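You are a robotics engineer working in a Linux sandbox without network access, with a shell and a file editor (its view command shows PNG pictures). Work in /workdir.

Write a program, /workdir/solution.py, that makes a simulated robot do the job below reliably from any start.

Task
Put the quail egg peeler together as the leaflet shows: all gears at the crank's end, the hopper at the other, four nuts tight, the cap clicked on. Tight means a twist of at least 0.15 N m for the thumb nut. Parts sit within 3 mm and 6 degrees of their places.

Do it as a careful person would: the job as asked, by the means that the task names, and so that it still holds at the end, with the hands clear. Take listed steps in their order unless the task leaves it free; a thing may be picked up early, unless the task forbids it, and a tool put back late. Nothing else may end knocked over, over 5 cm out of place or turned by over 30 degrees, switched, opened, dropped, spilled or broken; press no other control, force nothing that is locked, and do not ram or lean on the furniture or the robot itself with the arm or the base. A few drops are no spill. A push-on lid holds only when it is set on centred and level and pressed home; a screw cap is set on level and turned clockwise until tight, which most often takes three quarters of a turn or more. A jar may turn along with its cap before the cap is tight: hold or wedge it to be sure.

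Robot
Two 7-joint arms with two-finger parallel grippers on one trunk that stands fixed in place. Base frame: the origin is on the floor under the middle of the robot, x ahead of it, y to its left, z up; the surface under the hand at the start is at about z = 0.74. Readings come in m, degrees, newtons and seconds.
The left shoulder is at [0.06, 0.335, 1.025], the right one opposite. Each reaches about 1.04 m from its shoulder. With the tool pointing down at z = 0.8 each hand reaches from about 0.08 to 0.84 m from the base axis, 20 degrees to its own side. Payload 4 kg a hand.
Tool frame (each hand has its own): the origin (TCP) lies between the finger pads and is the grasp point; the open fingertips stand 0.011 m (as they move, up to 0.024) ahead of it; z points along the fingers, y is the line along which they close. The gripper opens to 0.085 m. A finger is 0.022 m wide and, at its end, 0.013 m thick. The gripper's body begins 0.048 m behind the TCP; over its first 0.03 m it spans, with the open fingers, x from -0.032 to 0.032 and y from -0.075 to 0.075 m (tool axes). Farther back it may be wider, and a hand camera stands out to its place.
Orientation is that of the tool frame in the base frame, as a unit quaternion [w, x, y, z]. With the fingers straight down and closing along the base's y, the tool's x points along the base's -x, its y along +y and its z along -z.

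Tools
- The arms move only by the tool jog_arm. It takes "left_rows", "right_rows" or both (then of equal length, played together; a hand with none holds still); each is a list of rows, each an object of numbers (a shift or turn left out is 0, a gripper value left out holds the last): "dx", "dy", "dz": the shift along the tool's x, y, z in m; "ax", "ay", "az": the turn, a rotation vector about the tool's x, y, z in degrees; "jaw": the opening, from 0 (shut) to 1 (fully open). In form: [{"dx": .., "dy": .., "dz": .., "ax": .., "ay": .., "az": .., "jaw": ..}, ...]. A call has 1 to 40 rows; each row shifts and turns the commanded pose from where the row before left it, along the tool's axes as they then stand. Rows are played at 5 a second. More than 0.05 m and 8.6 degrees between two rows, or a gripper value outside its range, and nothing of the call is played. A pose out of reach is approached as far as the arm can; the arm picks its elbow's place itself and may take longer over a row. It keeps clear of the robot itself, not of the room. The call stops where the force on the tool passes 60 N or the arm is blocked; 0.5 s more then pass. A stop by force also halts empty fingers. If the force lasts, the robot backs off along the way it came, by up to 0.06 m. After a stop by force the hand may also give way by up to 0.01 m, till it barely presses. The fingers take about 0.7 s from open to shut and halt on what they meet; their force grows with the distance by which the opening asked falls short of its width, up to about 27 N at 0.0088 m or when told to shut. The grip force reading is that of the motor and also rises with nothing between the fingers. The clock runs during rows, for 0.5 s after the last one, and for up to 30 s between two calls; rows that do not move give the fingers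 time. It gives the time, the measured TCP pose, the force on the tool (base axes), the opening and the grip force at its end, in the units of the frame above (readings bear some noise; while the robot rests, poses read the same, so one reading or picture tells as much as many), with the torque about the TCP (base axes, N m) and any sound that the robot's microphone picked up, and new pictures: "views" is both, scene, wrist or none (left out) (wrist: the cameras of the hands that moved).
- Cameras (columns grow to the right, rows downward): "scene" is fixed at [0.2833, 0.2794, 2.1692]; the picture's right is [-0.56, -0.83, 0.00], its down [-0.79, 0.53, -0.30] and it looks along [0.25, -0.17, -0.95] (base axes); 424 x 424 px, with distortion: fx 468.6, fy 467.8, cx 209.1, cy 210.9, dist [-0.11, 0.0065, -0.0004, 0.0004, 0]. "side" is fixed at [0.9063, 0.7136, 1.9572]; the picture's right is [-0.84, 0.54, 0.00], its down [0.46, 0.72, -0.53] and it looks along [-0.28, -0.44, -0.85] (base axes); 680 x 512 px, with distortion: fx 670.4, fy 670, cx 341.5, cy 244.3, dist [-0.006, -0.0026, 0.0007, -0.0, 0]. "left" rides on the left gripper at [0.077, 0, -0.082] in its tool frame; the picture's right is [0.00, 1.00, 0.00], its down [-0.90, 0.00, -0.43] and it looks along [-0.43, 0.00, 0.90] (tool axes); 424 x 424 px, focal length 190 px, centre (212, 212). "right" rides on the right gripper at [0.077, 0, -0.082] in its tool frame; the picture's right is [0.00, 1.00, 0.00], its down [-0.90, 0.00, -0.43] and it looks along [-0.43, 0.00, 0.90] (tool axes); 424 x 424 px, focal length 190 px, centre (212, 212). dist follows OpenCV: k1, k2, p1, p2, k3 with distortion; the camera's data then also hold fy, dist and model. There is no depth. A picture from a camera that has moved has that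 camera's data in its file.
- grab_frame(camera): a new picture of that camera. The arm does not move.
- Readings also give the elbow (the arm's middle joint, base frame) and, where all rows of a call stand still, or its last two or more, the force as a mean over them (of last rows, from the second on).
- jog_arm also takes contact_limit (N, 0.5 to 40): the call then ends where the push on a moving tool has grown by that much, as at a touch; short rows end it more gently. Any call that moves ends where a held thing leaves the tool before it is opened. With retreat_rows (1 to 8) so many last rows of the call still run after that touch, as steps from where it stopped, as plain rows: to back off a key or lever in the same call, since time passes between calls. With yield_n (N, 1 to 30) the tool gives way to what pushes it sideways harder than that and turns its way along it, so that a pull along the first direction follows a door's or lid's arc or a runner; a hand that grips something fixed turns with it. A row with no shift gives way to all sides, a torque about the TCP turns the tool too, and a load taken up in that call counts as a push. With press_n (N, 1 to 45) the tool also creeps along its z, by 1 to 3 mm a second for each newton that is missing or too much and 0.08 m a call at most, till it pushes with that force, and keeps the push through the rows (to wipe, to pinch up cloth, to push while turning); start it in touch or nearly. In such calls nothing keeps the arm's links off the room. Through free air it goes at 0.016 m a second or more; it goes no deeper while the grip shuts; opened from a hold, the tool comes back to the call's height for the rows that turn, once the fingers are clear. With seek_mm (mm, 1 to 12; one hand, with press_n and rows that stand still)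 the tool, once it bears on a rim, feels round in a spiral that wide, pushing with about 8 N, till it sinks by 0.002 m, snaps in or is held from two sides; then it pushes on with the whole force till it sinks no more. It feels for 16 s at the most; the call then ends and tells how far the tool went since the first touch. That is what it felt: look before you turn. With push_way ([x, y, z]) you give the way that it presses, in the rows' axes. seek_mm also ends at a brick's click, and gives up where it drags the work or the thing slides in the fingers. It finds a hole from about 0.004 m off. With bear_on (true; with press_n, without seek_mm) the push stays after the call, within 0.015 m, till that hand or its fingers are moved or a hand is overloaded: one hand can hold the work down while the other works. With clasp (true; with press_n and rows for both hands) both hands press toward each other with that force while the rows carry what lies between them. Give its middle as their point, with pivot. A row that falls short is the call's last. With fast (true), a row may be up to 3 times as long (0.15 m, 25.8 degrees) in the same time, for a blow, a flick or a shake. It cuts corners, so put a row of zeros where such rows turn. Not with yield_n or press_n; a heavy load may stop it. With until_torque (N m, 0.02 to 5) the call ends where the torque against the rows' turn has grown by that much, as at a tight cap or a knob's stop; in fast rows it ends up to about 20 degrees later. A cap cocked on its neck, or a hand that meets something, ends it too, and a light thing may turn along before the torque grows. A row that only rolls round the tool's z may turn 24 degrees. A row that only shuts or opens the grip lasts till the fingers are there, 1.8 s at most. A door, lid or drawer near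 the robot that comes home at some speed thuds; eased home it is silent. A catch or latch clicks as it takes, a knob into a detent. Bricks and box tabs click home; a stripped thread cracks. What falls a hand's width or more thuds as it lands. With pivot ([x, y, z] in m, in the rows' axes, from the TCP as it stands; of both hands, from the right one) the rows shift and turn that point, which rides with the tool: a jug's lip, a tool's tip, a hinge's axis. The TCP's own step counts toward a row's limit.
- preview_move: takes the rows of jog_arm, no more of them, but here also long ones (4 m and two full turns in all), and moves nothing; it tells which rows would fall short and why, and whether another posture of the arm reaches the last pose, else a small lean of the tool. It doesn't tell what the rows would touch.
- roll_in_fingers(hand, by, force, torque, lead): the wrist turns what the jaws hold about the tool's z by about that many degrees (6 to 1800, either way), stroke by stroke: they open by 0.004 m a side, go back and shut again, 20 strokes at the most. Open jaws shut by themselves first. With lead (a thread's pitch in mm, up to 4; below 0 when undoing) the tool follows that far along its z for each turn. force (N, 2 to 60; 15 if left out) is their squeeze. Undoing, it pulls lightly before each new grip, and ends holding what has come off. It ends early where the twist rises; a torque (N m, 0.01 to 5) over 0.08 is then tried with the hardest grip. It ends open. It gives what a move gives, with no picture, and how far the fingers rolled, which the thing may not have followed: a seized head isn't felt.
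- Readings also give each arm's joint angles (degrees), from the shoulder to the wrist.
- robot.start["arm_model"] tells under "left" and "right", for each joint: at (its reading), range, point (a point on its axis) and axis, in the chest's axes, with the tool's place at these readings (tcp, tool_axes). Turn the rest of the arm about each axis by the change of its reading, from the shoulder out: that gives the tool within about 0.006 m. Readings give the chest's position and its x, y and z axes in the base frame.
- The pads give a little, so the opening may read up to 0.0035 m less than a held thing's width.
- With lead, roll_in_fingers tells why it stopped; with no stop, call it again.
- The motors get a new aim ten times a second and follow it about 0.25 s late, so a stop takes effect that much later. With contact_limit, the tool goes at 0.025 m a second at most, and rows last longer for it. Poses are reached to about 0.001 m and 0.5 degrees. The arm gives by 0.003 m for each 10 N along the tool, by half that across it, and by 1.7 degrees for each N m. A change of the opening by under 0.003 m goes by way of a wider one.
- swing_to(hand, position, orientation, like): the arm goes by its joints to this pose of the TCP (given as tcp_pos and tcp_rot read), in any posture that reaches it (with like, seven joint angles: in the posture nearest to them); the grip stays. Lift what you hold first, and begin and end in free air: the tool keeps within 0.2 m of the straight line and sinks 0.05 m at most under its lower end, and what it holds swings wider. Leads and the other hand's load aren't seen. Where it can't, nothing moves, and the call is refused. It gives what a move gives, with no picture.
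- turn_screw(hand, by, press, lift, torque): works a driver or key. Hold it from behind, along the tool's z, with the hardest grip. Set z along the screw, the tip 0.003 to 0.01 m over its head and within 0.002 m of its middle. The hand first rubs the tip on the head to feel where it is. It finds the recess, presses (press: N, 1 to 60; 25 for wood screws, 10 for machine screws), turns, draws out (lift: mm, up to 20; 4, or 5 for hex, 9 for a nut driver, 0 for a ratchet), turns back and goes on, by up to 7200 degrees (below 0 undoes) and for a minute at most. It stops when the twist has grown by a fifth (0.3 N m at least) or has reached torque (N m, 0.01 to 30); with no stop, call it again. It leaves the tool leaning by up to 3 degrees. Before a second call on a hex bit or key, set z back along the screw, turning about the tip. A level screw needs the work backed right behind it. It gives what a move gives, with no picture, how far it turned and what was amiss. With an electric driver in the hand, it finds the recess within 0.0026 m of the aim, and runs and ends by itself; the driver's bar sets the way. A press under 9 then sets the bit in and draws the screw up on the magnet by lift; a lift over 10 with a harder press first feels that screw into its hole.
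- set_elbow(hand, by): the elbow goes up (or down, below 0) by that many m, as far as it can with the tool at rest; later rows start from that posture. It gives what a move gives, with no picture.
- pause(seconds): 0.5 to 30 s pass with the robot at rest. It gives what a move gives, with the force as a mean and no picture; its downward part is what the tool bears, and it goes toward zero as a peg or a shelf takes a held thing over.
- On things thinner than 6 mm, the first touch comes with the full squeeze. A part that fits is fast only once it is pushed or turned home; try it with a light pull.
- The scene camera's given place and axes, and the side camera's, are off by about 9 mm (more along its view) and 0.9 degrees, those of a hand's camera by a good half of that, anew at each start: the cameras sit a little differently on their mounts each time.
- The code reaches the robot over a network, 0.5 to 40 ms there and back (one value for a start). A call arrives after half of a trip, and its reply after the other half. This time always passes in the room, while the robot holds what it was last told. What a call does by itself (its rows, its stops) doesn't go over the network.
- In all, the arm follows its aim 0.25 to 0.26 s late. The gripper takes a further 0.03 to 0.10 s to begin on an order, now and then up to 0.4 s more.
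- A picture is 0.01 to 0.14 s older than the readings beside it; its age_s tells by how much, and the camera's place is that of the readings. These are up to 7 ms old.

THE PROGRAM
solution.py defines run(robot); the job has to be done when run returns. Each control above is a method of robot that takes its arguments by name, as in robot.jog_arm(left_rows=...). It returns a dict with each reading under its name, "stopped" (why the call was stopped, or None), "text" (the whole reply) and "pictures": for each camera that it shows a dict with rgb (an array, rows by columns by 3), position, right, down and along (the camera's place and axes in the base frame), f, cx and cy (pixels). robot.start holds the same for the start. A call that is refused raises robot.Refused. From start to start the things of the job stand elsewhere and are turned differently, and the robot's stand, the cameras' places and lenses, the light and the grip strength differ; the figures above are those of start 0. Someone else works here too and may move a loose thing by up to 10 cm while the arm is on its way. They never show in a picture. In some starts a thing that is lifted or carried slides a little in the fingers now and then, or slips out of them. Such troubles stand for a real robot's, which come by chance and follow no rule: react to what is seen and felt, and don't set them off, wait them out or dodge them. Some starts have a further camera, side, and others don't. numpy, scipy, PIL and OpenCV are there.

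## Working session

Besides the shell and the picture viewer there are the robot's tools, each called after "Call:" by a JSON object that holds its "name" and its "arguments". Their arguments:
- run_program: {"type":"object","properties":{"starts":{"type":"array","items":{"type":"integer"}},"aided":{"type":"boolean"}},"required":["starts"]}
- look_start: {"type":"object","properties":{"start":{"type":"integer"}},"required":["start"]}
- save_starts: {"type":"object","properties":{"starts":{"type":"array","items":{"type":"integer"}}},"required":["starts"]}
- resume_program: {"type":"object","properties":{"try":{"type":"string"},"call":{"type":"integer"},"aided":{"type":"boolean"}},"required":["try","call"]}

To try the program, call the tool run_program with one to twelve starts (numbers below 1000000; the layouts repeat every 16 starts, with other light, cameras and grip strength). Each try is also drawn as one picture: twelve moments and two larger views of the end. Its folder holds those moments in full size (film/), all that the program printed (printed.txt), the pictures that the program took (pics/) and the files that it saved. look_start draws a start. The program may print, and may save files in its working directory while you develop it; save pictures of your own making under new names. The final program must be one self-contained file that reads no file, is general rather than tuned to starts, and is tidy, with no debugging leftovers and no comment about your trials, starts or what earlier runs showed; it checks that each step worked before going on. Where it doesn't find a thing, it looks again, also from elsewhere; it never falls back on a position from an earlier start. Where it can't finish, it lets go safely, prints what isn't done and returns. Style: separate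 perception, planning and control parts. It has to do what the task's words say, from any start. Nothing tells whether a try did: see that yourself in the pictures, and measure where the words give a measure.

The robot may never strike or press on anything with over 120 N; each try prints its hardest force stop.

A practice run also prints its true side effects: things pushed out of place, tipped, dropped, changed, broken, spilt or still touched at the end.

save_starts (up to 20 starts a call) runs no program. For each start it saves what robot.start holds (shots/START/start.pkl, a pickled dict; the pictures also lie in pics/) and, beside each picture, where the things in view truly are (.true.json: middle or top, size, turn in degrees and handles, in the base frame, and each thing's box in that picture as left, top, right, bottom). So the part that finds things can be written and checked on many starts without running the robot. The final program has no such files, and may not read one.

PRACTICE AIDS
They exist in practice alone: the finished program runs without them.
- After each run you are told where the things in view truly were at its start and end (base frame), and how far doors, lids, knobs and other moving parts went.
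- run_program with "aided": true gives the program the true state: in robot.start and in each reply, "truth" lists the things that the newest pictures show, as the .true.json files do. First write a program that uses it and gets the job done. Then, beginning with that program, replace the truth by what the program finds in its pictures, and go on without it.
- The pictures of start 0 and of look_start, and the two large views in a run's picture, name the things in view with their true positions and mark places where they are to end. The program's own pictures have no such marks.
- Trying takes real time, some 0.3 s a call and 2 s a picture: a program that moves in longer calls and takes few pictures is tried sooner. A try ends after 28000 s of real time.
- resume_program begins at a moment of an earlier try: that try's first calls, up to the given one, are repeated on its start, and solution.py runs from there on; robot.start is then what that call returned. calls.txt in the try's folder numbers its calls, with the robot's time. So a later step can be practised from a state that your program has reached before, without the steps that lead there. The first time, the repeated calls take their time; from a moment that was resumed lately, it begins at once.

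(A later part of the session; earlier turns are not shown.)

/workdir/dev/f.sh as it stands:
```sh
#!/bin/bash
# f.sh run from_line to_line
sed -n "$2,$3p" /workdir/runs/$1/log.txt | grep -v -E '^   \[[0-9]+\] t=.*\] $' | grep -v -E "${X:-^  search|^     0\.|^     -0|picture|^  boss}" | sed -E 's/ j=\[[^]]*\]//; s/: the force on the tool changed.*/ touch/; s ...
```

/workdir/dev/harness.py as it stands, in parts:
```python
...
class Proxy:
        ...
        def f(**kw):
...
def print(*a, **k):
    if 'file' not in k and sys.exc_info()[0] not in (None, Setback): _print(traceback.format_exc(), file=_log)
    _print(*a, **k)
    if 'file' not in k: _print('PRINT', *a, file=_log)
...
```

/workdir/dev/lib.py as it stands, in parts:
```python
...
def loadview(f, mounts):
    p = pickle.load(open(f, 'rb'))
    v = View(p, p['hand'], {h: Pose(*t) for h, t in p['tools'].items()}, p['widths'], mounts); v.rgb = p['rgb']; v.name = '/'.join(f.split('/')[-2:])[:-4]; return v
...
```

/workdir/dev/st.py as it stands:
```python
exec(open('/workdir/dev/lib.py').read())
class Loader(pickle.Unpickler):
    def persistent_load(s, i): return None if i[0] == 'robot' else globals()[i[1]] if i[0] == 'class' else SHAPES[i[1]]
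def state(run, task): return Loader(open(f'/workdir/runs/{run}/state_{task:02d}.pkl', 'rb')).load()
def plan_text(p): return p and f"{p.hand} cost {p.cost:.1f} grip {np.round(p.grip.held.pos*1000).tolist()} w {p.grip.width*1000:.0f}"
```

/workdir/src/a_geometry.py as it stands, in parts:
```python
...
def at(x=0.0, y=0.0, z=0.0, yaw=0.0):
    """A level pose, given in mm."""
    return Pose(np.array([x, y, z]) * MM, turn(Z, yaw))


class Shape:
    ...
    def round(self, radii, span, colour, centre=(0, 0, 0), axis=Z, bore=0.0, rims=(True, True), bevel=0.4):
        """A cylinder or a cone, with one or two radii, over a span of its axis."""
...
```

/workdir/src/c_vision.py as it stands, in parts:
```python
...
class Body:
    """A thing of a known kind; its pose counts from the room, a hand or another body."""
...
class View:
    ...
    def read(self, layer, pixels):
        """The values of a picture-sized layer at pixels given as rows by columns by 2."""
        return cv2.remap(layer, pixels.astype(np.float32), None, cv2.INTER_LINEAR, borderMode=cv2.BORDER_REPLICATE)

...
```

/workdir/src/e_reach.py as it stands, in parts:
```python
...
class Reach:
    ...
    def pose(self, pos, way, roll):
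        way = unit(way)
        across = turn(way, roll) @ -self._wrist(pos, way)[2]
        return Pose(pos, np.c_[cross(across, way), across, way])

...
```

View /workdir/v/a.png

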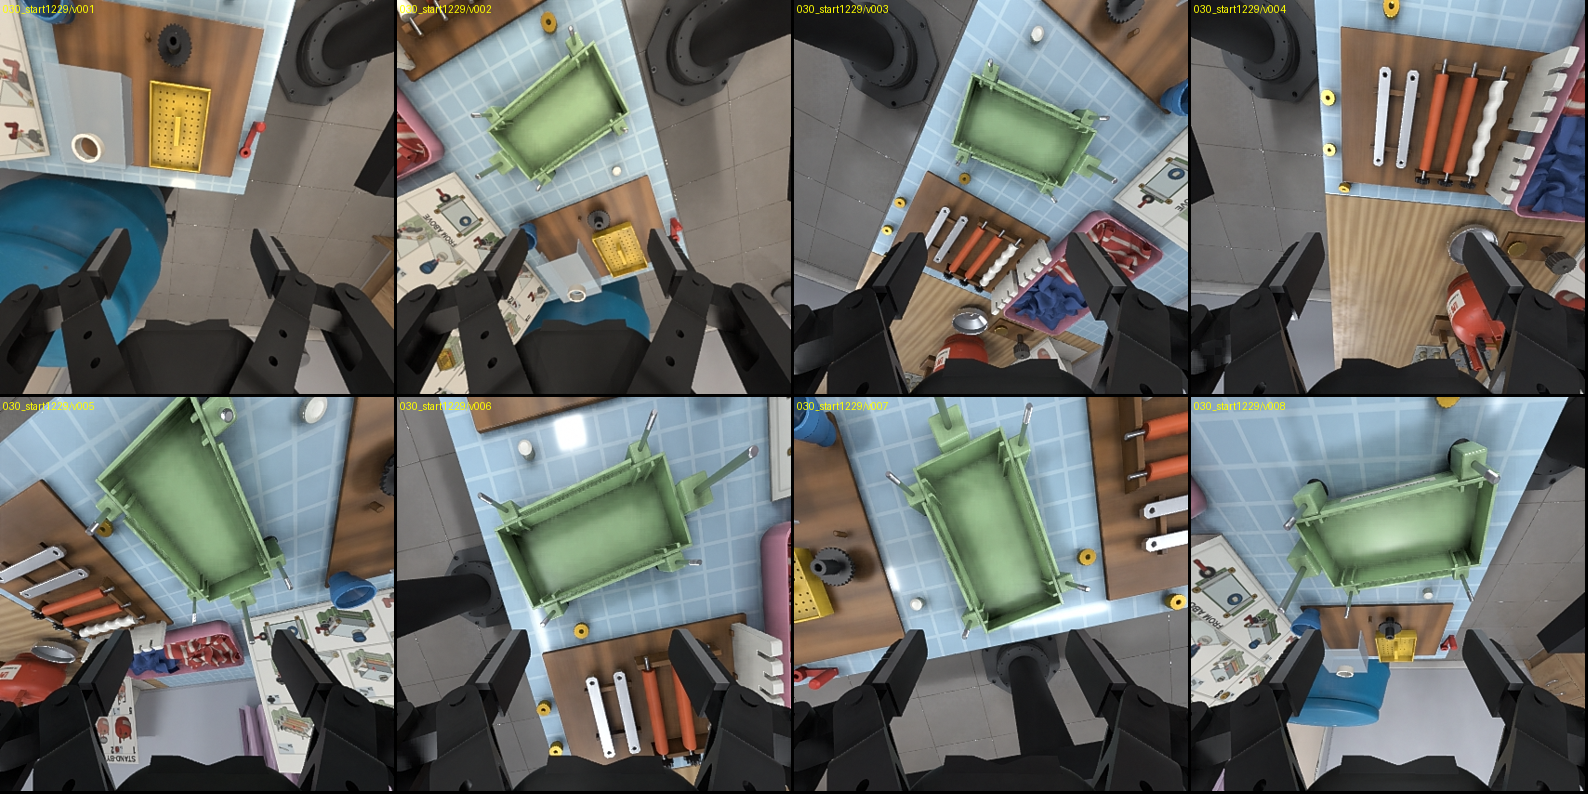

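```bash
cd /workdir; export OMP_NUM_THREADS=1; cat > dev/t53.py <<'EOF'
exec(open('/workdir/dev/st.py').read())
for r in sorted(glob.glob('/workdir/runs/028_*')+glob.glob('/workdir/runs/030_*')):
    run=r.split('/')[-1]; J=state(run,1); out=[]
    for ks in ((5,6,7,8),(11,12,13,14)):
        views=[loadview(f'{r}/v{k:03d}.pkl',J.rig.mounts) for k in ks]; h=J.scene.housing
        out+= [round(float(f(views,Body('housing',h.pose@at(yaw=y)))),2) for f in (likeness,) for y in (0,180)]
    print(run,out,flush=True)
EOF
python dev/t53.py
```

```text
028_start1201 [0.62, 0.58, 0.85, 0.78]
028_start1202 [0.66, 0.6, 0.87, 0.79]
028_start1203 [0.69, 0.61, 0.88, 0.83]
028_start1204 [0.64, 0.58, 0.86, 0.8]
028_start1205 [0.65, 0.59, 0.82, 0.77]
028_start1206 [0.63, 0.61, 0.84, 0.79]
028_start1207 [0.67, 0.61, 0.88, 0.78]
028_start1208 [0.63, 0.61, 0.85, 0.75]
028_start1209 [0.61, 0.6, 0.83, 0.78]
028_start1210 [0.64, 0.6, 0.89, 0.84]
030_start1227 [0.63, 0.6, 0.87, 0.82]
030_start1228 [0.61, 0.56, 0.89, 0.82]
030_start1229 [0.62, 0.69, 0.79, 0.86]
030_start1230 [0.7, 0.66, 0.87, 0.82]
030_start1231 [0.63, 0.58, 0.81, 0.74]
030_start1232 [0.67, 0.64, 0.9, 0.81]
030_start1233 [0.69, 0.62, 0.88, 0.81]
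030_start1234 [0.63, 0.55, 0.87, 0.81]
030_start1235 [0.62, 0.57, 0.89, 0.81]
030_start1236 [0.67, 0.61, 0.86, 0.81]
```

```bash
cd /workdir; g() { W=230 X='^  search|^     0\.|^     -0|watch_h' dev/f.sh $1 $2 $3 | grep -v '^      ' | awk '/picture/{p=$3; next} {print p, $0}' | cut -c1-190; }; n=$(grep -n 'TASK 7' runs/030_start1232/log.txt | cut -d: -f1); m=$(grep -n 'no worm is seen' runs/030_start1232/log.txt | head -1 | cut -d: -f1); g 030_start1232 $n $m | head -60; echo; n=$(grep -n 'TASK 4' runs/030_start1236/log.txt | cut -d: -f1); m=$(grep -n 'no way to take' runs/030_start1236/log.txt | head -1 | cut -d: -f1); g 030_start1236 $n $m | head -50
```

```text
 TASK 7 fitting the worm (5,) after call 152 t=334 wall 05:13:15
   assignment [723.3,-251.7,766.0] yaw -88.6 tilt [0,0] right cost 1.9 grip [4.0,0,19.0] tilt 0 skew 0
v043   refit worm 0.81 n=153 [720.8,-251.9,766.0] yaw -88.3 tilt [0,0] moved [-2.5,-0.2,0] [0,0,0.4] 
v043   refine worm 0.79 [720.7,-251.9,766.0] yaw -88.3 tilt [0,0] 
v043   feel: False off [-1.0,-0.5,1.1] 
v044   refit worm 0.77 n=137 in hand moved [0.4,0.5,-0.3] [0,-0.6,0.3] 
v045   refit worm 0.73 n=137 in hand moved [0,0.5,-0.4] [0,-0.6,0.2] 
v045    [167] t=359.9 17 r [568.5,20.8,828.6] w=21.6 F=[-0.3,1.1,1.1] Tz=0.04 stopped in row 16 (right hand) touch
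v045   feel: True off [-0.5,-0.5,6.2] [2.0,-0.2,69.2] yaw 0.1 tilt [0.3,-0.1]
v046   refit worm 0.82 n=149 [2.6,-0.2,70.9] yaw 0.1 tilt [0,-1.9] moved [0.6,0,5.0] [0,-1.9,0.1] 
v048   refit worm 0.71 n=301 [2.1,0,70.6] yaw 0.2 tilt [0,-1.8] moved [-0.5,0.2,-0.3] [0,0.1,0.1] 
v048 PRINT While fitting the worm: the worm does not sit in its place.
v048   assignment [569.6,24.4,809.8] yaw -111.4 tilt [-1.8,0.7] right cost 20.8 grip [60.0,0,21.0] tilt 10 skew 0
v049   refit worm 0.80 n=137 [569.2,23.9,807.4] yaw -111.6 tilt [1.5,-0.6] moved [-0.4,-0.5,-2.6] [3.3,-1.3,-0.2] 
v049   refine worm 0.78 [569.7,24.8,806.7] yaw -111.6 tilt [0,0] 
v049    [178] t=380.2 8 r [547.1,-32.4,832.1] w=35.9 F=[-1.2,-0.9,0.1] Tz=0.01 stopped in row 8 (right hand) touch
v049   feel: True off [-0.6,-1.7,4.6] 
v049 PRINT While fitting the worm: the fingers met something before they were round the worm.
v052   refit worm 0.48 n=231 [573.1,-240.1,775.9] yaw 99.7 tilt [14.4,2.4] moved [-0.2,0.2,0.2] [0,0,-0.1] 
v052   refit worm 0.47 n=230 [573.0,-240.1,775.9] yaw 99.7 tilt [14.5,2.4] moved [-0.1,0,0.1] [0.1,0,0] 
v052   refine worm 0.47 [573.1,-238.9,777.4] yaw 99.7 tilt [14.5,2.5] 
v052   refit worm 0.49 n=278 [571.8,-226.6,783.0] yaw -79.5 tilt [12.5,2.1] moved [0,-0.6,-0.3] [0,0,0.1] 
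v052   refit worm 0.48 n=278 [571.9,-226.9,782.8] yaw -79.6 tilt [12.5,2.1] moved [0.1,-0.3,-0.1] [0,0,0] 
v052   refine worm 0.46 [571.9,-225.8,784.2] yaw -79.6 tilt [12.5,2.3] 
v052   refit worm 0.48 n=108 [526.9,-184.9,788.9] yaw -90.1 tilt [-3.5,0.8] moved [-9.8,-2.4,16.8] [11.7,0.3,2.5] 
v052   refit worm 0.54 n=110 [526.8,-184.1,789.8] yaw -89.8 tilt [-3.0,0.8] moved [-0.1,0.8,0.9] [0.5,0,0.3] 
v052   refine worm 0.55 [526.8,-184.1,789.8] yaw -89.8 tilt [-3.0,0] 
v052   make_out worm near [569.0,22.0] NONE
v060   refit hood 0.86 n=912 [725.0,374.5,747.9] yaw -90.1 tilt [0,0] moved [-0.2,-0.2,-0.1] [0,0,-0.1] 
v060   refit bar 0.92 n=400 [582.2,-255.0,755.9] yaw 91.3 tilt [0,0] moved [-3.6,-0.1,-0.1] [0,0,0] 
v060   refit bar 0.88 n=435 [538.2,-256.0,755.9] yaw 91.2 tilt [0,0] moved [-3.7,-0.2,-0.1] [0,0,-0.1] 
v060   refit hopper 0.78 n=544 [739.7,243.8,748.2] yaw 1.2 tilt [0,0] moved [0,-0.1,0.2] [0,0,0] 
v060   refit gear 0.96 n=565 [639.6,244.0,747.9] yaw -0.5 tilt [0,0] moved [-0.1,-0.1,-0.1] [0,0,0] 
v060   refit crank 0.87 n=508 [443.9,421.3,747.7] yaw -44.9 tilt [0,0] moved [-0.4,0,-0.3] [0,0,0] 
v060   refit nut 0.94 n=210 [453.8,-90.7,739.8] yaw -0.0 tilt [0,0] moved [0.1,-0.4,-0.2] [0,0,0] 
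v060   refit nut 0.91 n=180 [451.3,-401.9,739.9] yaw -0.1 tilt [0,0] moved [-0.1,-0.2,-0.1] [0,0,0] 
v060   refit nut 0.93 n=264 [470.3,-245.6,747.9] yaw -0.2 tilt [0,0] moved [-3.7,-0.1,-0.1] [0,0,0] 
v060   refit cap 0.82 n=257 [589.9,219.0,748.0] yaw -2.7 tilt [0,0] moved [0.2,-0.2,0] [0,0,0] 
v060   refit nut 0.92 n=231 [491.2,-287.1,748.0] yaw -176.7 tilt [0,0] moved [-3.2,-0.2,0] [0,0,0] 
v063   make_out worm near [543.0,-286.0] NONE
v066   make_out worm near [483.0,-156.0] NONE
v069   make_out worm near [434.0,31.0] NONE
v069   survey 
v072   refit worm 0.46 n=243 [537.6,-203.9,764.0] yaw -89.3 tilt [-1.4,2.5] moved [0.6,-1.2,-9.7] [5.8,2.0,0.5] 
v072   refit worm 0.45 n=233 [536.4,-204.1,763.3] yaw -89.7 tilt [-3.2,2.5] moved [-1.2,-0.3,-0.7] [-1.7,0,-0.4] 
v072   refine worm 0.41 [537.1,-204.5,766.0] yaw -89.5 tilt [0,0] 
v072   make_out worm near [570.0,25.0] NONE
v075   refit worm 0.48 n=469 [582.2,-231.0,786.5] yaw 91.5 tilt [12.5,0.7] moved [0.1,0.8,-2.4] [1.6,0.1,-0.1] 
v075   refit worm 0.48 n=469 [582.2,-230.6,785.0] yaw 91.3 tilt [13.0,0.7] moved [0,0.4,-1.4] [0.5,0,-0.1] 
v075   refine worm 0.49 [582.2,-230.6,785.0] yaw 91.3 tilt [13.0,0.3] 
v075   refit worm 0.41 n=420 [543.0,-243.8,786.6] yaw 88.2 tilt [21.9,-1.4] moved [0.4,0.2,-0.9] [0.8,0,0] 
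v075   refit worm 0.42 n=419 [543.0,-243.8,786.5] yaw 88.2 tilt [21.9,-1.4] moved [0,0,-0.1] [0,0,0] 
v075   refine worm 0.41 [543.0,-243.8,786.6] yaw 88.2 tilt [21.9,-0.7] 
v075   make_out worm near [630.0,-254.0] NONE
v078   refit worm 0.44 n=113 [554.7,-252.0,771.2] yaw 80.5 tilt [13.3,-2.3] moved [0.1,-0.5,-0.3] [-0.2,0,0] 
v078   refit worm 0.43 n=114 [554.5,-252.1,771.1] yaw 80.4 tilt [13.3,-2.3] moved [-0.2,-0.1,-0.1] [0,0,-0.2] 
v078   refine worm 0.43 [554.5,-252.1,771.1] yaw 80.4 tilt [13.3,-2.3] 
v078   make_out worm near [450.0,25.0] NONE
v081   make_out worm near [510.0,-254.0] NONE
v084   make_out worm near [505.0,331.0] NONE

 TASK 4 fitting the plate (2,) after call 103 t=304 wall 05:16:06
   assignment [769.5,-304.4,748.0] yaw 89.7 tilt [0,0] right cost 3.8 grip [0,0,67.0] tilt 0 skew 3
v037   refit plate 0.78 n=90 [769.8,-304.2,748.0] yaw 90.3 tilt [0,0] moved [0.3,0.1,0] [0,0,0.6] 
v037   refine plate 0.78 [769.8,-304.2,748.0] yaw 90.2 tilt [0,0] 
v037   feel: False off [0.2,-0.2,-0.4] 
v037    [110] t=318.5 23 r [761.6,-285.9,967.2] w=0.0 F=[0.1,2.4,1.0] Tz=-0.06 stopped in row 7 (right hand): the held thing left the tool; the commanded pose is now the measured one
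v037 PRINT While fitting the plate: the plate has left the fingers.
v040   refit plate 0.90 n=418 [776.7,-305.9,755.9] yaw 89.9 tilt [-0.1,-63.3] moved [1.8,0,2.5] [-0.4,9.5,0] 
v040   refit plate 0.90 n=418 [776.7,-305.9,755.9] yaw 89.9 tilt [-0.1,-63.2] moved [0,0,0.1] [0,0.1,0] 
v040   refine plate 0.90 [776.7,-305.9,755.9] yaw 89.9 tilt [-0.1,-63.2] 
v040   make_out plate near [762.0,-288.0] [776.7,-305.9,755.9] yaw 89.9 tilt [-0.1,-63.2] 
v040   assignment [776.7,-305.9,755.9] yaw 89.9 tilt [-0.1,-63.2] None
v040   righting [776.7,-305.9,755.9] yaw -90.1 tilt [-0.1,-63.2] None -> 
v040   relay None -> None
v040 PRINT While fitting the plate: there is no way to take the plate to its place.
```

```bash
cd /workdir; wc -l src/*.py; cat src/h_job.py
```

```text
   282 src/a_geometry.py
   186 src/b_shapes.py
   252 src/c_vision.py
   372 src/d_search.py
    68 src/e_reach.py
   377 src/f_planner.py
   220 src/g_control.py
   591 src/h_job.py
  2348 total


# =============================================================================
# The job
# =============================================================================

# How far a body may shift (mm) and turn (degrees) in a fit: at first, and if that does not convince.
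STANDING, STANDING_WIDE = (3, 3, 0.3, 0.05, 0.05, 2), (8, 8, 0.3, 0.05, 0.05, 6)
HELD, HELD_WIDE = (1.5, 0.3, 1, 0.2, 0.7, 0.3), (3, 0.4, 2.5, 1, 5, 3)
FITTED, FITTED_WIDE = (1, 1, 0.6, 0.5, 0.5, 0.5), (4, 4, 4, 4, 4, 4)
LEANING, LEANING_WIDE = (2, 2, 2, 4, 4, 4), (4, 4, 4, 10, 10, 10)
# The moves that lead to the poses from which a fit begins anew.
SLIDES = ([at(x, 0, z) for x, z in ((7, 0), (-7, 0), (0, 8), (0, 15))]
          + [Pose(rot=turn(Y, t * way)) for t in (12, 26, 45) for way in SIGNS])
NUDGES = [at(x, y) for x, y in ((12, 0), (-12, 0), (0, 12), (0, -12))]
SLANTS, TILTINGS = ([Pose(rot=turn(turn(Z, 360 * k / count) @ X, tilt)) for tilt, count in rings for k in range(count)]
                    for rings in ([(14, 8)], [(25, 6), (50, 10)]))
# The parts that go on a pin or into a ring, how far above their seats some parts are when they are
# first felt, and how loosely some lie till they are held down.
BORED = ('nut', 'hopper', 'gear', 'crank', 'cap')
STOPS_SHORT = {'worm': 0.008, 'cap': 0.0065}
LOOSE_FITS = {'bar': (0.004, 14), 'crank': (0.0035, 8), 'cap': (0.004, 14)}
# The kinds of parts, the plainest to see first.
KINDS = ('basket', 'roller', 'hood', 'plate', 'worm', 'bar', 'hopper', 'gear', 'crank', 'nut', 'cap')
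SMALL, RACKED = ('nut', 'cap'), ('plate', 'roller', 'worm', 'bar')
PILES = (0.033, 0.057, 0.081, 0.103, 0.126)  # heights over the table at which to look for a part on top of others
TRIES = 8  # for each task
MISHAPS = Setback, ValueError, IndexError  # a fit or a plan that has nothing to go on fails like a step
# The rolls and pitches of a hand that show a place from three sides.
THREE_SIDES = (-120, 15), (0, -10), (120, 15)


class Observer:
    """Takes the hand cameras around and keeps the scene up to date."""

    def __init__(self, scene, planner, mover):
        self.scene, self.planner, self.mover = scene, planner, mover
        self.surveys = 0

    def look(self):
        return self.mover.rig.look(self.mover.hand)

    def inspect(self, hand, target, distance, stances=((-90, 0), (90, 0))):
        """Views of a target, from some rolls and pitches of a hand."""
        self.mover.use(hand)
        roll, views = self.mover.rig.joints(hand)[6], []
        for stance in stances if abs(stances[0][0] - roll) <= abs(stances[-1][0] - roll) else stances[::-1]:
            self.mover.travel(self.planner.viewpoint(hand, np.array(target), distance, *stance),
                              None if self.mover.load else OPEN)
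            views.append(self.look())
        return views

    def overview(self, distance, side):
        """Views of all that lies within the arms' reach."""
        spots = (('left', 0.4, side), ('left', 0.1, side), ('right', 0.0, -side), ('right', -0.28, -side))
        return [view for hand, y, way in spots
                for view in self.inspect(hand, (0.6, y, TABLE), distance, ((90 * way, 0),))]

    def calibrate(self, hand):
        """Finds how a hand's camera sits on its mount, from views all round the housing."""
        housing = self.scene.housing
        views = self.inspect(hand, housing.pose.pos + Z * 0.04, 0.25, ((-125, 22), (-45, -15), (45, -15), (125, 22)))
        if fit_mount(views, housing) < 0.62:
            self.mover.rig.mounts[hand] = Pose()
            raise Setback('the pictures of the housing do not agree')
        return views

    def lacks(self, kind):
        """How many parts of a kind have yet to be found."""
        return sum(step.kind == kind for step in STEPS) - sum(part.kind == kind for part in self.scene.parts)

    def survey(self):
        """Finds the boards and the loose parts, and at first the housing; each time from other places."""
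        scene, count, fresh = self.scene, self.surveys, not self.scene.boards
        self.surveys += 1
        wide, close, around = self.overview(0.37 + 0.03 * (count % 3), (-1) ** count), [], []
        if fresh:
            found = search(wide, 'housing', lambda spots: np.abs(spots[:, 0] - 0.6) < 0.35, (), height=0)
            if not found or found[0][0] < POSSIBLE:
                raise Setback('the housing is not seen')
            scene.housing = found[0][1]
        else:
            self.watch_housing(wide)
        boards = sorted(find_boards(wide), key=lambda b: b.pose.pos[1])
        if len(boards) < 2:
            raise Setback('the boards with the parts are not seen')
        for hand, board in zip(HANDS[::-1], boards):
            around += self.calibrate(hand) if fresh else []
            close += self.inspect(hand, board.pose.pos - X * 0.03, 0.29)
        scene.boards = boards
        scene.parts = [p for p in scene.parts if p.parent or self.still_there(wide + close, p)]
        scene.mark_bench()
        doubts = self.spot_parts(wide, close, around)
        for kind in filter(self.lacks, KINDS):
            self.follow_up(kind, doubts[kind] + self.sightings(close, kind, scene.near_bench(0.05)))
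        scene.mark_bench()
        scene.mark_rails()

    def still_there(self, views, part):
        inside = clearance(part.shape, part.pose, [self.scene.housing]) < 0.001
        return inside or refit(views, part, self.scene.bodies(part), STANDING) > CONVINCING + 0.05

    def spot_parts(self, wide, close, around):
        """Enters the upright parts that are surely seen. Returns, for each kind, the doubtful sightings."""
        scene, views, doubts, known = self.scene, wide + close, {}, len(self.scene.parts)
        for kind in filter(self.lacks, KINDS):
            scanned = views + around if kind in SMALL else views if kind == 'bar' else wide
            found = search(scanned, kind, scene.near_bench(0.05), scene.bodies(), self.lacks(kind),
                           witnesses=[v for v in views if v not in scanned])
            sure = [part for rating, part in found[:self.lacks(kind)] if rating > (PLAIN if kind in SMALL else SURE)
                    and (kind != 'nut' or boss_shows(views, part, scene.bodies()) < 0.33)]
            doubts[kind] = [(rating, part) for rating, part in found if part not in sure]
            scene.parts += sure
        for board in scene.boards:
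            fit(views, [board], [(5, 5, 0.01, 0.01, 0.01, 2)], scene.bodies())
        for part in scene.parts[known:]:
            self.refine(views, part)
        return doubts

    def refine(self, views, body, close=False):
        """Fits a loose body; a small one may lean on a board's edge. Returns its likeness."""
        others, slack = self.scene.bodies(body), STANDING if is_level(body) else LEANING
        if body.kind in SMALL and abs(self.scene.off_boards(body.pose.pos)) < 0.02:
            refit(views, body, others, slack, LEANING_WIDE, NUDGES + TILTINGS)
        elif close and (lowest(body.shape, body.pose) > TABLE + 0.02 or body.kind in RACKED):
            refit(views, body, others, slack, LEANING_WIDE, NUDGES + SLANTS)
            along = [Pose(axis * 0.007 * way) for axis in body.pose.rot.T for way in SIGNS]
            refit(views, body, others, slack, LEANING_WIDE, along)
        else:
            refit(views, body, others, slack, STANDING_WIDE if is_level(body) else LEANING_WIDE, NUDGES)
        if close and body.kind == 'nut' and abs(body.pose.rot[2, 2]) > 0.85:
            settle_side(views, body, others)
        level(views, body, self.scene)
        return likeness(views, body, others)

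    def sightings(self, views, kind, allowed, heights=(BOARD,)):
        """What some views may show of further parts of a kind, upright or toppled, each with its merit."""
        found = []
        for height, down in itertools.product(heights, LIES.get(kind, [-Z])):
            borne = self.scene.piles(height) if height > BOARD else allowed
            found += search(views, kind, lambda points: allowed(points) & borne(points), self.scene.bodies(),
                            down=down, height=height)[:2]
        found = [(rating, part) for rating, part in found if rating > POSSIBLE and allowed(part.centre)]
        return sorted(found, key=by_score, reverse=True)

    def follow_up(self, kind, sightings):
        """Takes a closer look at the likeliest sightings, till no part of a kind is lacking."""
        visited = []
        for rating, part in sorted(sightings, key=by_score, reverse=True):
            spot = part.centre
            new = all(norm(spot - other) > 0.02 for other in visited) and not coincides(part, self.scene.bodies())
            if rating > POSSIBLE and new and self.lacks(kind) and len(visited) < 6:
                visited.append(spot)
                self.make_out(kind, spot, 0.035)

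    def make_out(self, kind, spot, radius=0.4, heights=(BOARD,)):
        """Looks at a spot from three sides, and enters the part of a kind that lies within a radius of it,
        at one of some heights over the table, with any that is plainly seen next to it. Tells whether one does."""
        others, on_bench = self.scene.bodies(), self.scene.near_bench(0.15)
        for _ in range(2):
            target = np.array([*spot[:2], TABLE + np.mean(heights) - BOARD])
            views = self.inspect(self.planner.driver(target + Z * 0.15, self.mover.costs()), target,
                                 0.21 + SHAPES[kind].radius / 2, THREE_SIDES)
            reach = radius + SHAPES[kind].radius
            parts = [part for _, part in self.sightings(views, kind, lambda points: on_bench(points) & (
                norm((points - target)[..., :2]) < reach), heights)[:4]]
            for part in parts:
                self.refine(views, part, close=True)
            rated = sorted(((merit(views, part, others), confirmed(views, part, others), part)
                            for part in parts if not coincides(part, others)), key=lambda r: -r[0] - 0.1 * r[1])
            if not rated or rated[0][0] < CONVINCING:
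                return False
            rating, agreed, part = rated[0]
            spot, radius = part.centre, 0.035
            if norm((spot - target)[:2]) < 0.06:
                break
        if rating < (SURE if max(heights) > BOARD else 0.6) or not agreed:
            return False
        self.scene.parts.append(part)
        for rating, agreed, part in rated[1:]:
            near = norm((part.centre - target)[:2]) < 0.06
            if rating > PLAIN and agreed and near and self.lacks(kind) and not coincides(part, self.scene.parts):
                self.scene.parts.append(part)
        return True

    def rummage(self, kind):
        """Looks for a part of a kind on top of the housing and of the rack. Tells whether one lies there."""
        return (self.make_out(kind, self.scene.housing.pose.pos, 0.15, PILES)
                or self.make_out(kind, self.scene.rails.pose.pos, 0.18, PILES[:1]))

    def comb(self, kind):
        """Looks all over the bench for a part of a kind."""
        middles = [b.pose.pos for b in [self.scene.housing] + self.scene.boards]
        if not (any(self.make_out(kind, middle + X * x) for x in (-0.12, 0.04) for middle in middles)
                or self.rummage(kind)):
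            raise Setback(f'no {kind} is seen')

    def watch_housing(self, views):
        """Fits the housing to views of one hand. If they leave doubt, the hand goes to look for it
        from farther off. Tells whether the hand could stay where it was."""
        housing, others = self.scene.housing, self.scene.bodies(self.scene.housing)
        before = housing.pose
        fit(views, [housing], [STANDING], others)
        share, count = support(views, housing, others)
        if share > 0.62 and count > 30:
            return True
        housing.pose = before
        for distance in (0.29, 0.36):
            views = self.inspect(self.mover.hand, before.pos + Z * 0.04, distance)
            if refit(views, housing, others, STANDING) > 0.6 or chase(views, housing, others) > CONVINCING:
                return False
            housing.pose = before
        raise Setback('the housing is not seen')

    def watch_load(self, views):
        """Fits the held part, beginning where it was last known to lie in the fingers. Returns its likeness."""
        mover, part = self.mover, self.mover.load
        others, part.pose = self.scene.bodies(part), mover.hold
        margin = 0.04 + 3 / max(support(views, part, others)[1], 15)  # few samples are easily fitted to anything
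        rating = refit(views, part, others, HELD, HELD_WIDE, SLIDES, margin, least=0.62)
        if not alike(part.kind, part.pose, mover.hold, 0.0015, 1.5):
            mover.hold = part.pose
        return rating

    def sits(self, part, seat, distance, degrees):
        """Whether a fitted part is seen in its seat; in doubt it is looked at from two more sides."""
        views, others = [self.look()], self.scene.bodies(part)
        for again in (False, True):
            if again:
                views = self.inspect(self.mover.hand, part.place()(part.shape.middle), 0.18)
            self.watch_housing(views)
            rating = refit(views, part, others, FITTED, FITTED_WIDE, margin=0.12)
            if rating > CONVINCING - 0.07 * again and alike(part.kind, part.pose, seat, distance, degrees):
                return True
        return False

    def nut_height(self, nut):
        """How high a nut stands on its stud, in mm."""
        views = [self.look()]
        self.watch_housing(views)
        nut.pose = Pose((*min((at(x, y).pos[:2] for x, y in STUDS), key=lambda p: norm(p - nut.pose.pos[:2])),
                         nut.pose.pos[2]))
        slack = (0.3, 0.3, 3, 0.01, 0.01, 0.01)
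        if refit(views, nut, self.scene.bodies(nut), slack, slack, [at(z=-3), at(z=3)]) < 0.4:
            raise Setback('the nut is not seen on its stud')
        return nut.pose.pos[2] / MM


class Job:
    """The leaflet's steps, each tried till it is seen to have worked."""

    def __init__(self, robot):
        self.rig, self.scene = Rig(robot), Scene()
        self.planner = Planner(self.scene, self.rig.reach)
        self.mover = Mover(self.rig, self.planner)
        self.observer = Observer(self.scene, self.planner, self.mover)
        self.done, self.doubts, self.origin = {}, [], None
        self.lost, self.stale = None, False  # a part to look for with the place to look, and whether things have moved

    def tasks(self):
        """Each task's name, its method and that method's arguments."""
        tasks = [('finding the parts', self.begin, ()), ('bringing the housing within reach', self.slide_housing, ())]
        nuts = [k for k, step in enumerate(STEPS) if step.kind == 'nut']
< truncated lines 274-309 >
...def forget(self, part, near):
        self.scene.parts.remove(part)
        self.lost = part.kind, near

    def finish(self):
        """Puts down what is still held and takes the hands away."""
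        for action in (self.put_down, self.mover.park):
            try:
                action()
            except MISHAPS as setback:
                print(f'While clearing the hands: {setback}.')

    def begin(self):
        self.mover.hand = 'right'
        self.mover.use('left')
        self.observer.survey()

    def grasp(self, body, plan):
        """Looks at a body from just above its grip and, if the plan still holds, brings the fingers round it."""
        mover, grip, before = self.mover, plan.grip, body.pose @ plan.grip.approach
        mover.use(plan.hand)
        mover.travel(mover.reach.leaned(before @ at(z=-65), before.pos), grip.width + grip.play)
        views = [self.observer.look()]
        if body is self.scene.housing:
            if not self.observer.watch_housing(views):
                return False
        elif self.observer.refine(views, body) < CONVINCING:
            raise Setback(f'the {body.kind} is not where it was')
        goal = body.pose @ grip.approach
        shift, turned = goal.gap(before)
        if shift > 0.008 or turned > 5:
            self.stale |= shift > 0.008 and body.kind in RACKED
            return False
        near = goal @ at(z=-25)
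        mover.move(near, length=0.02)
        mover.settle(near, 0.0015)
        if mover.feel(goal, 5) and mover.tool.gap(goal)[0] > 0.003:
            mover.back_off()
            raise Setback(f'the fingers met something before they were round the {body.kind}')
        return True

    def slide_housing(self):
        mover, housing = self.mover, self.scene.housing
        for _ in range(4):
            goal = self.planner.housing_spot()
            plan = goal and self.planner.pull(goal, self.rig.tools(), mover.costs())
            if not plan:
                return
            if self.grasp(housing, plan):
                break
        else:
            raise Setback('the housing is not where it was')
        mover.grip(0)
        hold, end = mover.tool.inv() @ housing.pose, mover.tool.shifted((goal.pos - housing.pose.pos) * [1, 1, 0])
        mover.move(end, length=0.008)
        short = (end.pos - mover.tool.pos) * [1, 1, 0]  # the arm gives under the drag
        mover.move(end.shifted(0.6 * short), length=0.008)
        slid = mover.tool @ hold
        housing.pose = Pose((*slid.pos[:2], housing.pose.pos[2]), turn(Z, heading(slid.rot[:, 0])))
        mover.release(GRIP_PLAY)
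        self.observer.watch_housing(self.observer.inspect(mover.hand, housing.pose.pos + Z * 0.04, 0.25))

    def pick(self, part, plan):
        """Takes up a part. Tells whether it was where the plan has it."""
        mover, grip = self.mover, plan.grip
        try:
            if not self.grasp(part, plan):
                return False
        except Setback:
            self.planner.failed.append((plan.hand, part.pose @ grip.approach))
            self.stale |= part.kind in RACKED
            if clearance(part.shape, part.pose, [self.scene.housing]) > 0.001:
                self.forget(part, part.centre)
            raise
        skew = part.pose @ grip.approach @ (part.pose @ grip.held).inv()
        mover.grip(0)
        if abs(mover.width - grip.width) > 0.004:
            mover.grip(grip.width + grip.play)
            mover.back_off()
            self.forget(part, part.pose.pos)
            raise Setback(f'the fingers did not close on the {part.kind} as planned')
        self.origin = part.pose if clearance(part.shape, part.pose, [self.scene.housing]) > 0.01 else None
        part.pose = skew @ part.pose
        part.attach(mover.hand, self.rig.tools())
        middle = grip.held.inv()(part.shape.middle)
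        part.pose = part.pose.shifted(Y * (middle - part.centre)[1])
        mover.load, mover.load_width, mover.hold = part, grip.width, part.pose
        mover.move(mover.tool.shifted(Z * 0.03), length=0.008)
        return True

    def put_down(self, goal=None):
        """Sets the held part down: at a goal, or else upright on a free spot or where it was taken."""
        mover, part = self.mover, self.mover.load
        if not part:
            return
        spots = itertools.islice(self.planner.spots(part, mover.tool.pos), 30)
        for options in itertools.chain([[goal]] if goal else [], spots, [[self.origin]] if self.origin else []):
            for lift in np.outer((0, 0.003, 0.007), Z):  # fingertips that reach below the part meet the ground first
                pose = self.planner.delivery(part, mover.width, [o.shifted(lift) for o in options], 0.02, mover.tool)
                if pose:
                    mover.travel((pose @ part.pose.inv()).shifted(Z * 0.02))
                    mover.feel(mover.tool.shifted(-Z * 0.024), 3, length=0.002)
                    part.parent, part.pose = None, pose.shifted(-lift)
                    mover.release()
                    return
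        raise Setback(f'there is no place to put the {part.kind} down')

    def seat(self, step):
        """A step's place in the housing; the hopper's goes with the hood."""
        if step.kind == 'hopper':
            return self.scene.fitted('hood')[0].pose @ at(z=-RIM) @ step.seat
        return step.seat

    def goals(self, step):
        return variants(step.kind, self.scene.housing.pose @ self.seat(step))

    def catch_up(self, kind):
        """Looks for what has been lost or moved, and makes sure that a loose part of a kind is known."""
        lost, self.lost = self.lost, None
        if (lost and not self.observer.make_out(*lost)) or self.stale:
            self.observer.survey()
            self.stale = False
        if lost and self.observer.lacks(kind):
            self.observer.rummage(kind)
        if not self.scene.loose(kind):
            self.observer.comb(kind)

    def fetch(self, k):
        """Takes up a part for a step; by way of the table if it has toppled or if no grip suits both ends."""
        step, mover, planner = STEPS[k], self.mover, self.planner
        for _ in range(8):
            self.catch_up(step.kind)
            goal_sets = [self.goals(s) for s in STEPS[k:] if s.kind == step.kind]
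            tools, hands = self.rig.tools(), mover.costs()
            part, plan = planner.assignment(step.kind, goal_sets, step.hover, tools, hands)
            direct = plan and tilt_of(part) < 40
            detour = None if direct else planner.detour(part, goal_sets[0], step.hover, tools, hands)
            if not plan and not detour:
                break
            if self.pick(part, detour or plan):
                if not detour:
                    return
                self.put_down(detour.goal)
                self.forget(part, part.centre)
        self.stale = True
        self.scene.parts = [p for p in self.scene.parts if p.parent or p.kind != step.kind
                            or clearance(p.shape, p.pose, [self.scene.housing]) < 0.001]
        raise Setback(f'there is no way to take the {step.kind} to its place')

    def aim(self, step):
        """The tool's pose that puts the held part in its seat."""
        mover = self.mover
        goal = self.planner.delivery(mover.load, mover.width, self.goals(step), step.hover, mover.tool)
        if goal is None:
            self.put_down()
            raise Setback(f'the {step.kind} cannot be fitted as it lies in the fingers')
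        return goal @ mover.load.pose.inv()

    def line_up(self, step, heights):
        """Holds the part at some heights over its seat and looks each time. Returns the aim."""
        mover, observer, views = self.mover, self.observer, []
        for height in heights:
            goal = mover.reach.leaned(self.aim(step).shifted(Z * height), longest=0.731)
            if views:
                mover.move(goal, length=0.02)
                mover.settle(goal, 0.002)
            else:
                mover.travel(goal)
            views.append(observer.look())
            if observer.watch_load(views[-1:]) < POSSIBLE - 0.15:  # it may lie in the gripper's shadow
                self.put_down()
                raise Setback(f'the {step.kind} is not made out in the fingers')
            if not observer.watch_housing(views):
                return self.aim(step)
        for hood in self.scene.fitted('hood') if step.kind == 'hopper' else ():
            refit(views, hood, self.scene.bodies(hood), (1.5, 1, 0.1, 0.05, 0.05, 0.5))
        return self.aim(step)

    def lower(self, step, goal, height, seek):
        """Lowers the held part from a height over its seat. Tells whether it has gone in."""
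        mover, enough = self.mover, goal.pos[2] + STOPS_SHORT.get(step.kind, 0.0025)
        for gap in (0.009, 0.0055, 0.0025):  # each stage makes good what the joints' friction left of the last
            mover.move(goal.shifted(Z * (height + gap)), length=0.005)
        self.rig.heard = ''
        mover.feel(goal.shifted(-Z * 0.003), 3, length=0.0015)
        if enough < mover.tool.pos[2] < goal.pos[2] + step.entry - 0.005 and not self.rig.clicked:
            mover.feel(goal.shifted(-Z * 0.003), 6.5, length=0.0015)
        if seek and mover.tool.pos[2] > enough and not self.rig.clicked:
            mover.seek()
        deep = mover.tool.pos[2] < enough
        return (self.rig.clicked or (deep and mover.click())) if step.kind == 'cap' else deep

    def insert(self, step):
        """Brings the held part into its seat; where it meets a rim, it is lifted and tried a little aside.
        Feeling round comes last for a long part, which it may turn in the fingers."""
        mover, tries = self.mover, 2 if step.kind in BORED else 4
        high = CEILING - lowest(mover.load.shape, self.scene.housing.pose @ step.seat)
        for first in range(0, 3 * tries, tries):
            aim, height = self.line_up(step, (step.hover,) if first else (high, step.hover)), step.entry
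            if mover.tool.gap(aim.shifted(Z * step.hover))[0] > 0.01:
                mover.travel(aim.shifted(Z * step.hover))
            for k in range(first, first + tries):
                aside = turn(Z, 137.5 * k) @ X * 0.6 * MM * math.sqrt(k) * (k > first)
                last = k == first + tries - 1
                if self.lower(step, aim.shifted(aside), height, last or step.kind in BORED):
                    return
                height = min(mover.tool.pos[2] - aim.pos[2], step.entry + 0.004)
                mover.move(mover.tool.shifted(Z * 0.004), length=0.004)
            mover.move(mover.tool.shifted(Z * (aim.pos[2] + step.hover - mover.tool.pos[2])), length=0.01)
        self.put_down()
        raise Setback(f'the {step.kind} does not go into its place')

    def slides_down(self, nut):
        """Whether a held nut goes on down its stud where its thread should have taken."""
        def depth():
            return NUT_START - (self.scene.housing.pose.inv() @ nut.place(self.rig.tools())).pos[2] / MM

        if depth() > 1.8:
            self.mover.feel(self.mover.tool.shifted(-Z * 0.004), 3, length=0.0015)
        return depth() > 3.8

    def install(self, k):
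        step, mover, housing = STEPS[k], self.mover, self.scene.housing
        if not mover.load:
            self.fetch(k)
        part = mover.load
        self.insert(step)
        if step.kind == 'nut' and self.slides_down(part):
            self.put_down()
            part.pose = part.pose @ at(z=-4) @ NUT_FLIP
            raise Setback('the nut slides down its stud, so it is upside down')
        held = housing.pose.inv() @ part.place(self.rig.tools())
        seat = min(variants(step.kind, self.seat(step)), key=lambda v: v.gap(held)[1])
        part.parent, part.pose = housing, Pose((*held.pos[:2], seat.pos[2]), seat.rot)
        mover.release(0.005 if step.kind == 'worm' else RELEASE_PLAY)
        if not self.observer.sits(part, seat, *LOOSE_FITS.get(step.kind, (0.0028, 5))):
            part.parent, part.pose = None, part.place()
            raise Setback(f'the {step.kind} does not sit in its place')
        self.done[k] = part

    def come_to_nut(self, nut):
        """Brings open fingers round a nut on its stud, the tool along the stud."""
        mover = self.mover
        centre = nut.place().pos + Z * NUT_GRIP * MM
        mover.use(self.planner.driver(centre, mover.costs()))
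        if norm(mover.tool.pos - centre) > 0.005:
            above = mover.reach.pose(centre + Z * 0.035, -Z, np.clip(self.rig.joints(mover.hand)[6], -120, 120))
            mover.travel(mover.reach.leaned(above, longest=0.729), NUT_OPEN)
            self.observer.nut_height(nut)
            goal = mover.over(nut.place().pos)
            if mover.tool.gap(goal.shifted(Z * 0.035))[0] > 0.02:
                raise Setback('the housing is not where it was')
            mover.feel(goal, 6)

    def spin(self, nut, height):
        """Turns a nut down to a height in mm. Returns the height that is then seen."""
        while nut.pose.pos[2] / MM > height + 0.1:
            degrees = min((nut.pose.pos[2] / MM - height) / NUT_LEAD * 360, STROKE)
            self.mover.stroke(nut.place().pos, degrees)
            nut.pose = nut.pose.shifted(-Z * MM * NUT_LEAD * degrees / 360)
        return self.observer.nut_height(nut)

    def run_down(self, k):
        """Leaves the first nut of a bar just clear of it, since one tight nut alone would tip the bar."""
        self.come_to_nut(self.done[k])
        if self.spin(self.done[k], NUT_SEAT + 1.5) > NUT_SEAT + 2.6:
            raise Setback('the nut has not gone down')

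    def tighten(self, k):
        nut = self.done[k]
        self.come_to_nut(nut)
        if nut.pose.pos[2] / MM > NUT_SEAT + 0.9 and self.spin(nut, NUT_SEAT) > NUT_SEAT + 1.5:
            raise Setback('the nut has not gone down')
        if not any(self.mover.tighten(nut.place().pos) for _ in range(3)):
            raise Setback('the nut does not come tight')
        if abs(self.observer.nut_height(nut) - NUT_SEAT) > 1.8:
            raise Setback('the nut has come tight at the wrong height')

    def review(self):
        """Looks at the finished peeler from three sides."""
        mover, housing = self.mover, self.scene.housing
        views = self.observer.inspect(mover.hand, housing.pose.pos + Z * 0.08, 0.22, ((-110, 10), (0, -10), (110, 10)))
        self.observer.watch_housing(views)
        for k, part in self.done.items():
            if STEPS[k].kind in ('bar', 'nut', 'hood', 'hopper', 'gear', 'crank', 'cap'):
                rating = refit(views, part, self.scene.bodies(part), FITTED, FITTED_WIDE)
                seat = STEPS[k].seat.shifted(Z * MM * (NUT_SEAT - NUT_START) * (part.kind == 'nut'))
                if rating < POSSIBLE or not alike(part.kind, part.pose, seat, 0.003, 6):
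                    self.doubts.append(part.kind)


def run(robot):
    Job(robot).run()
```

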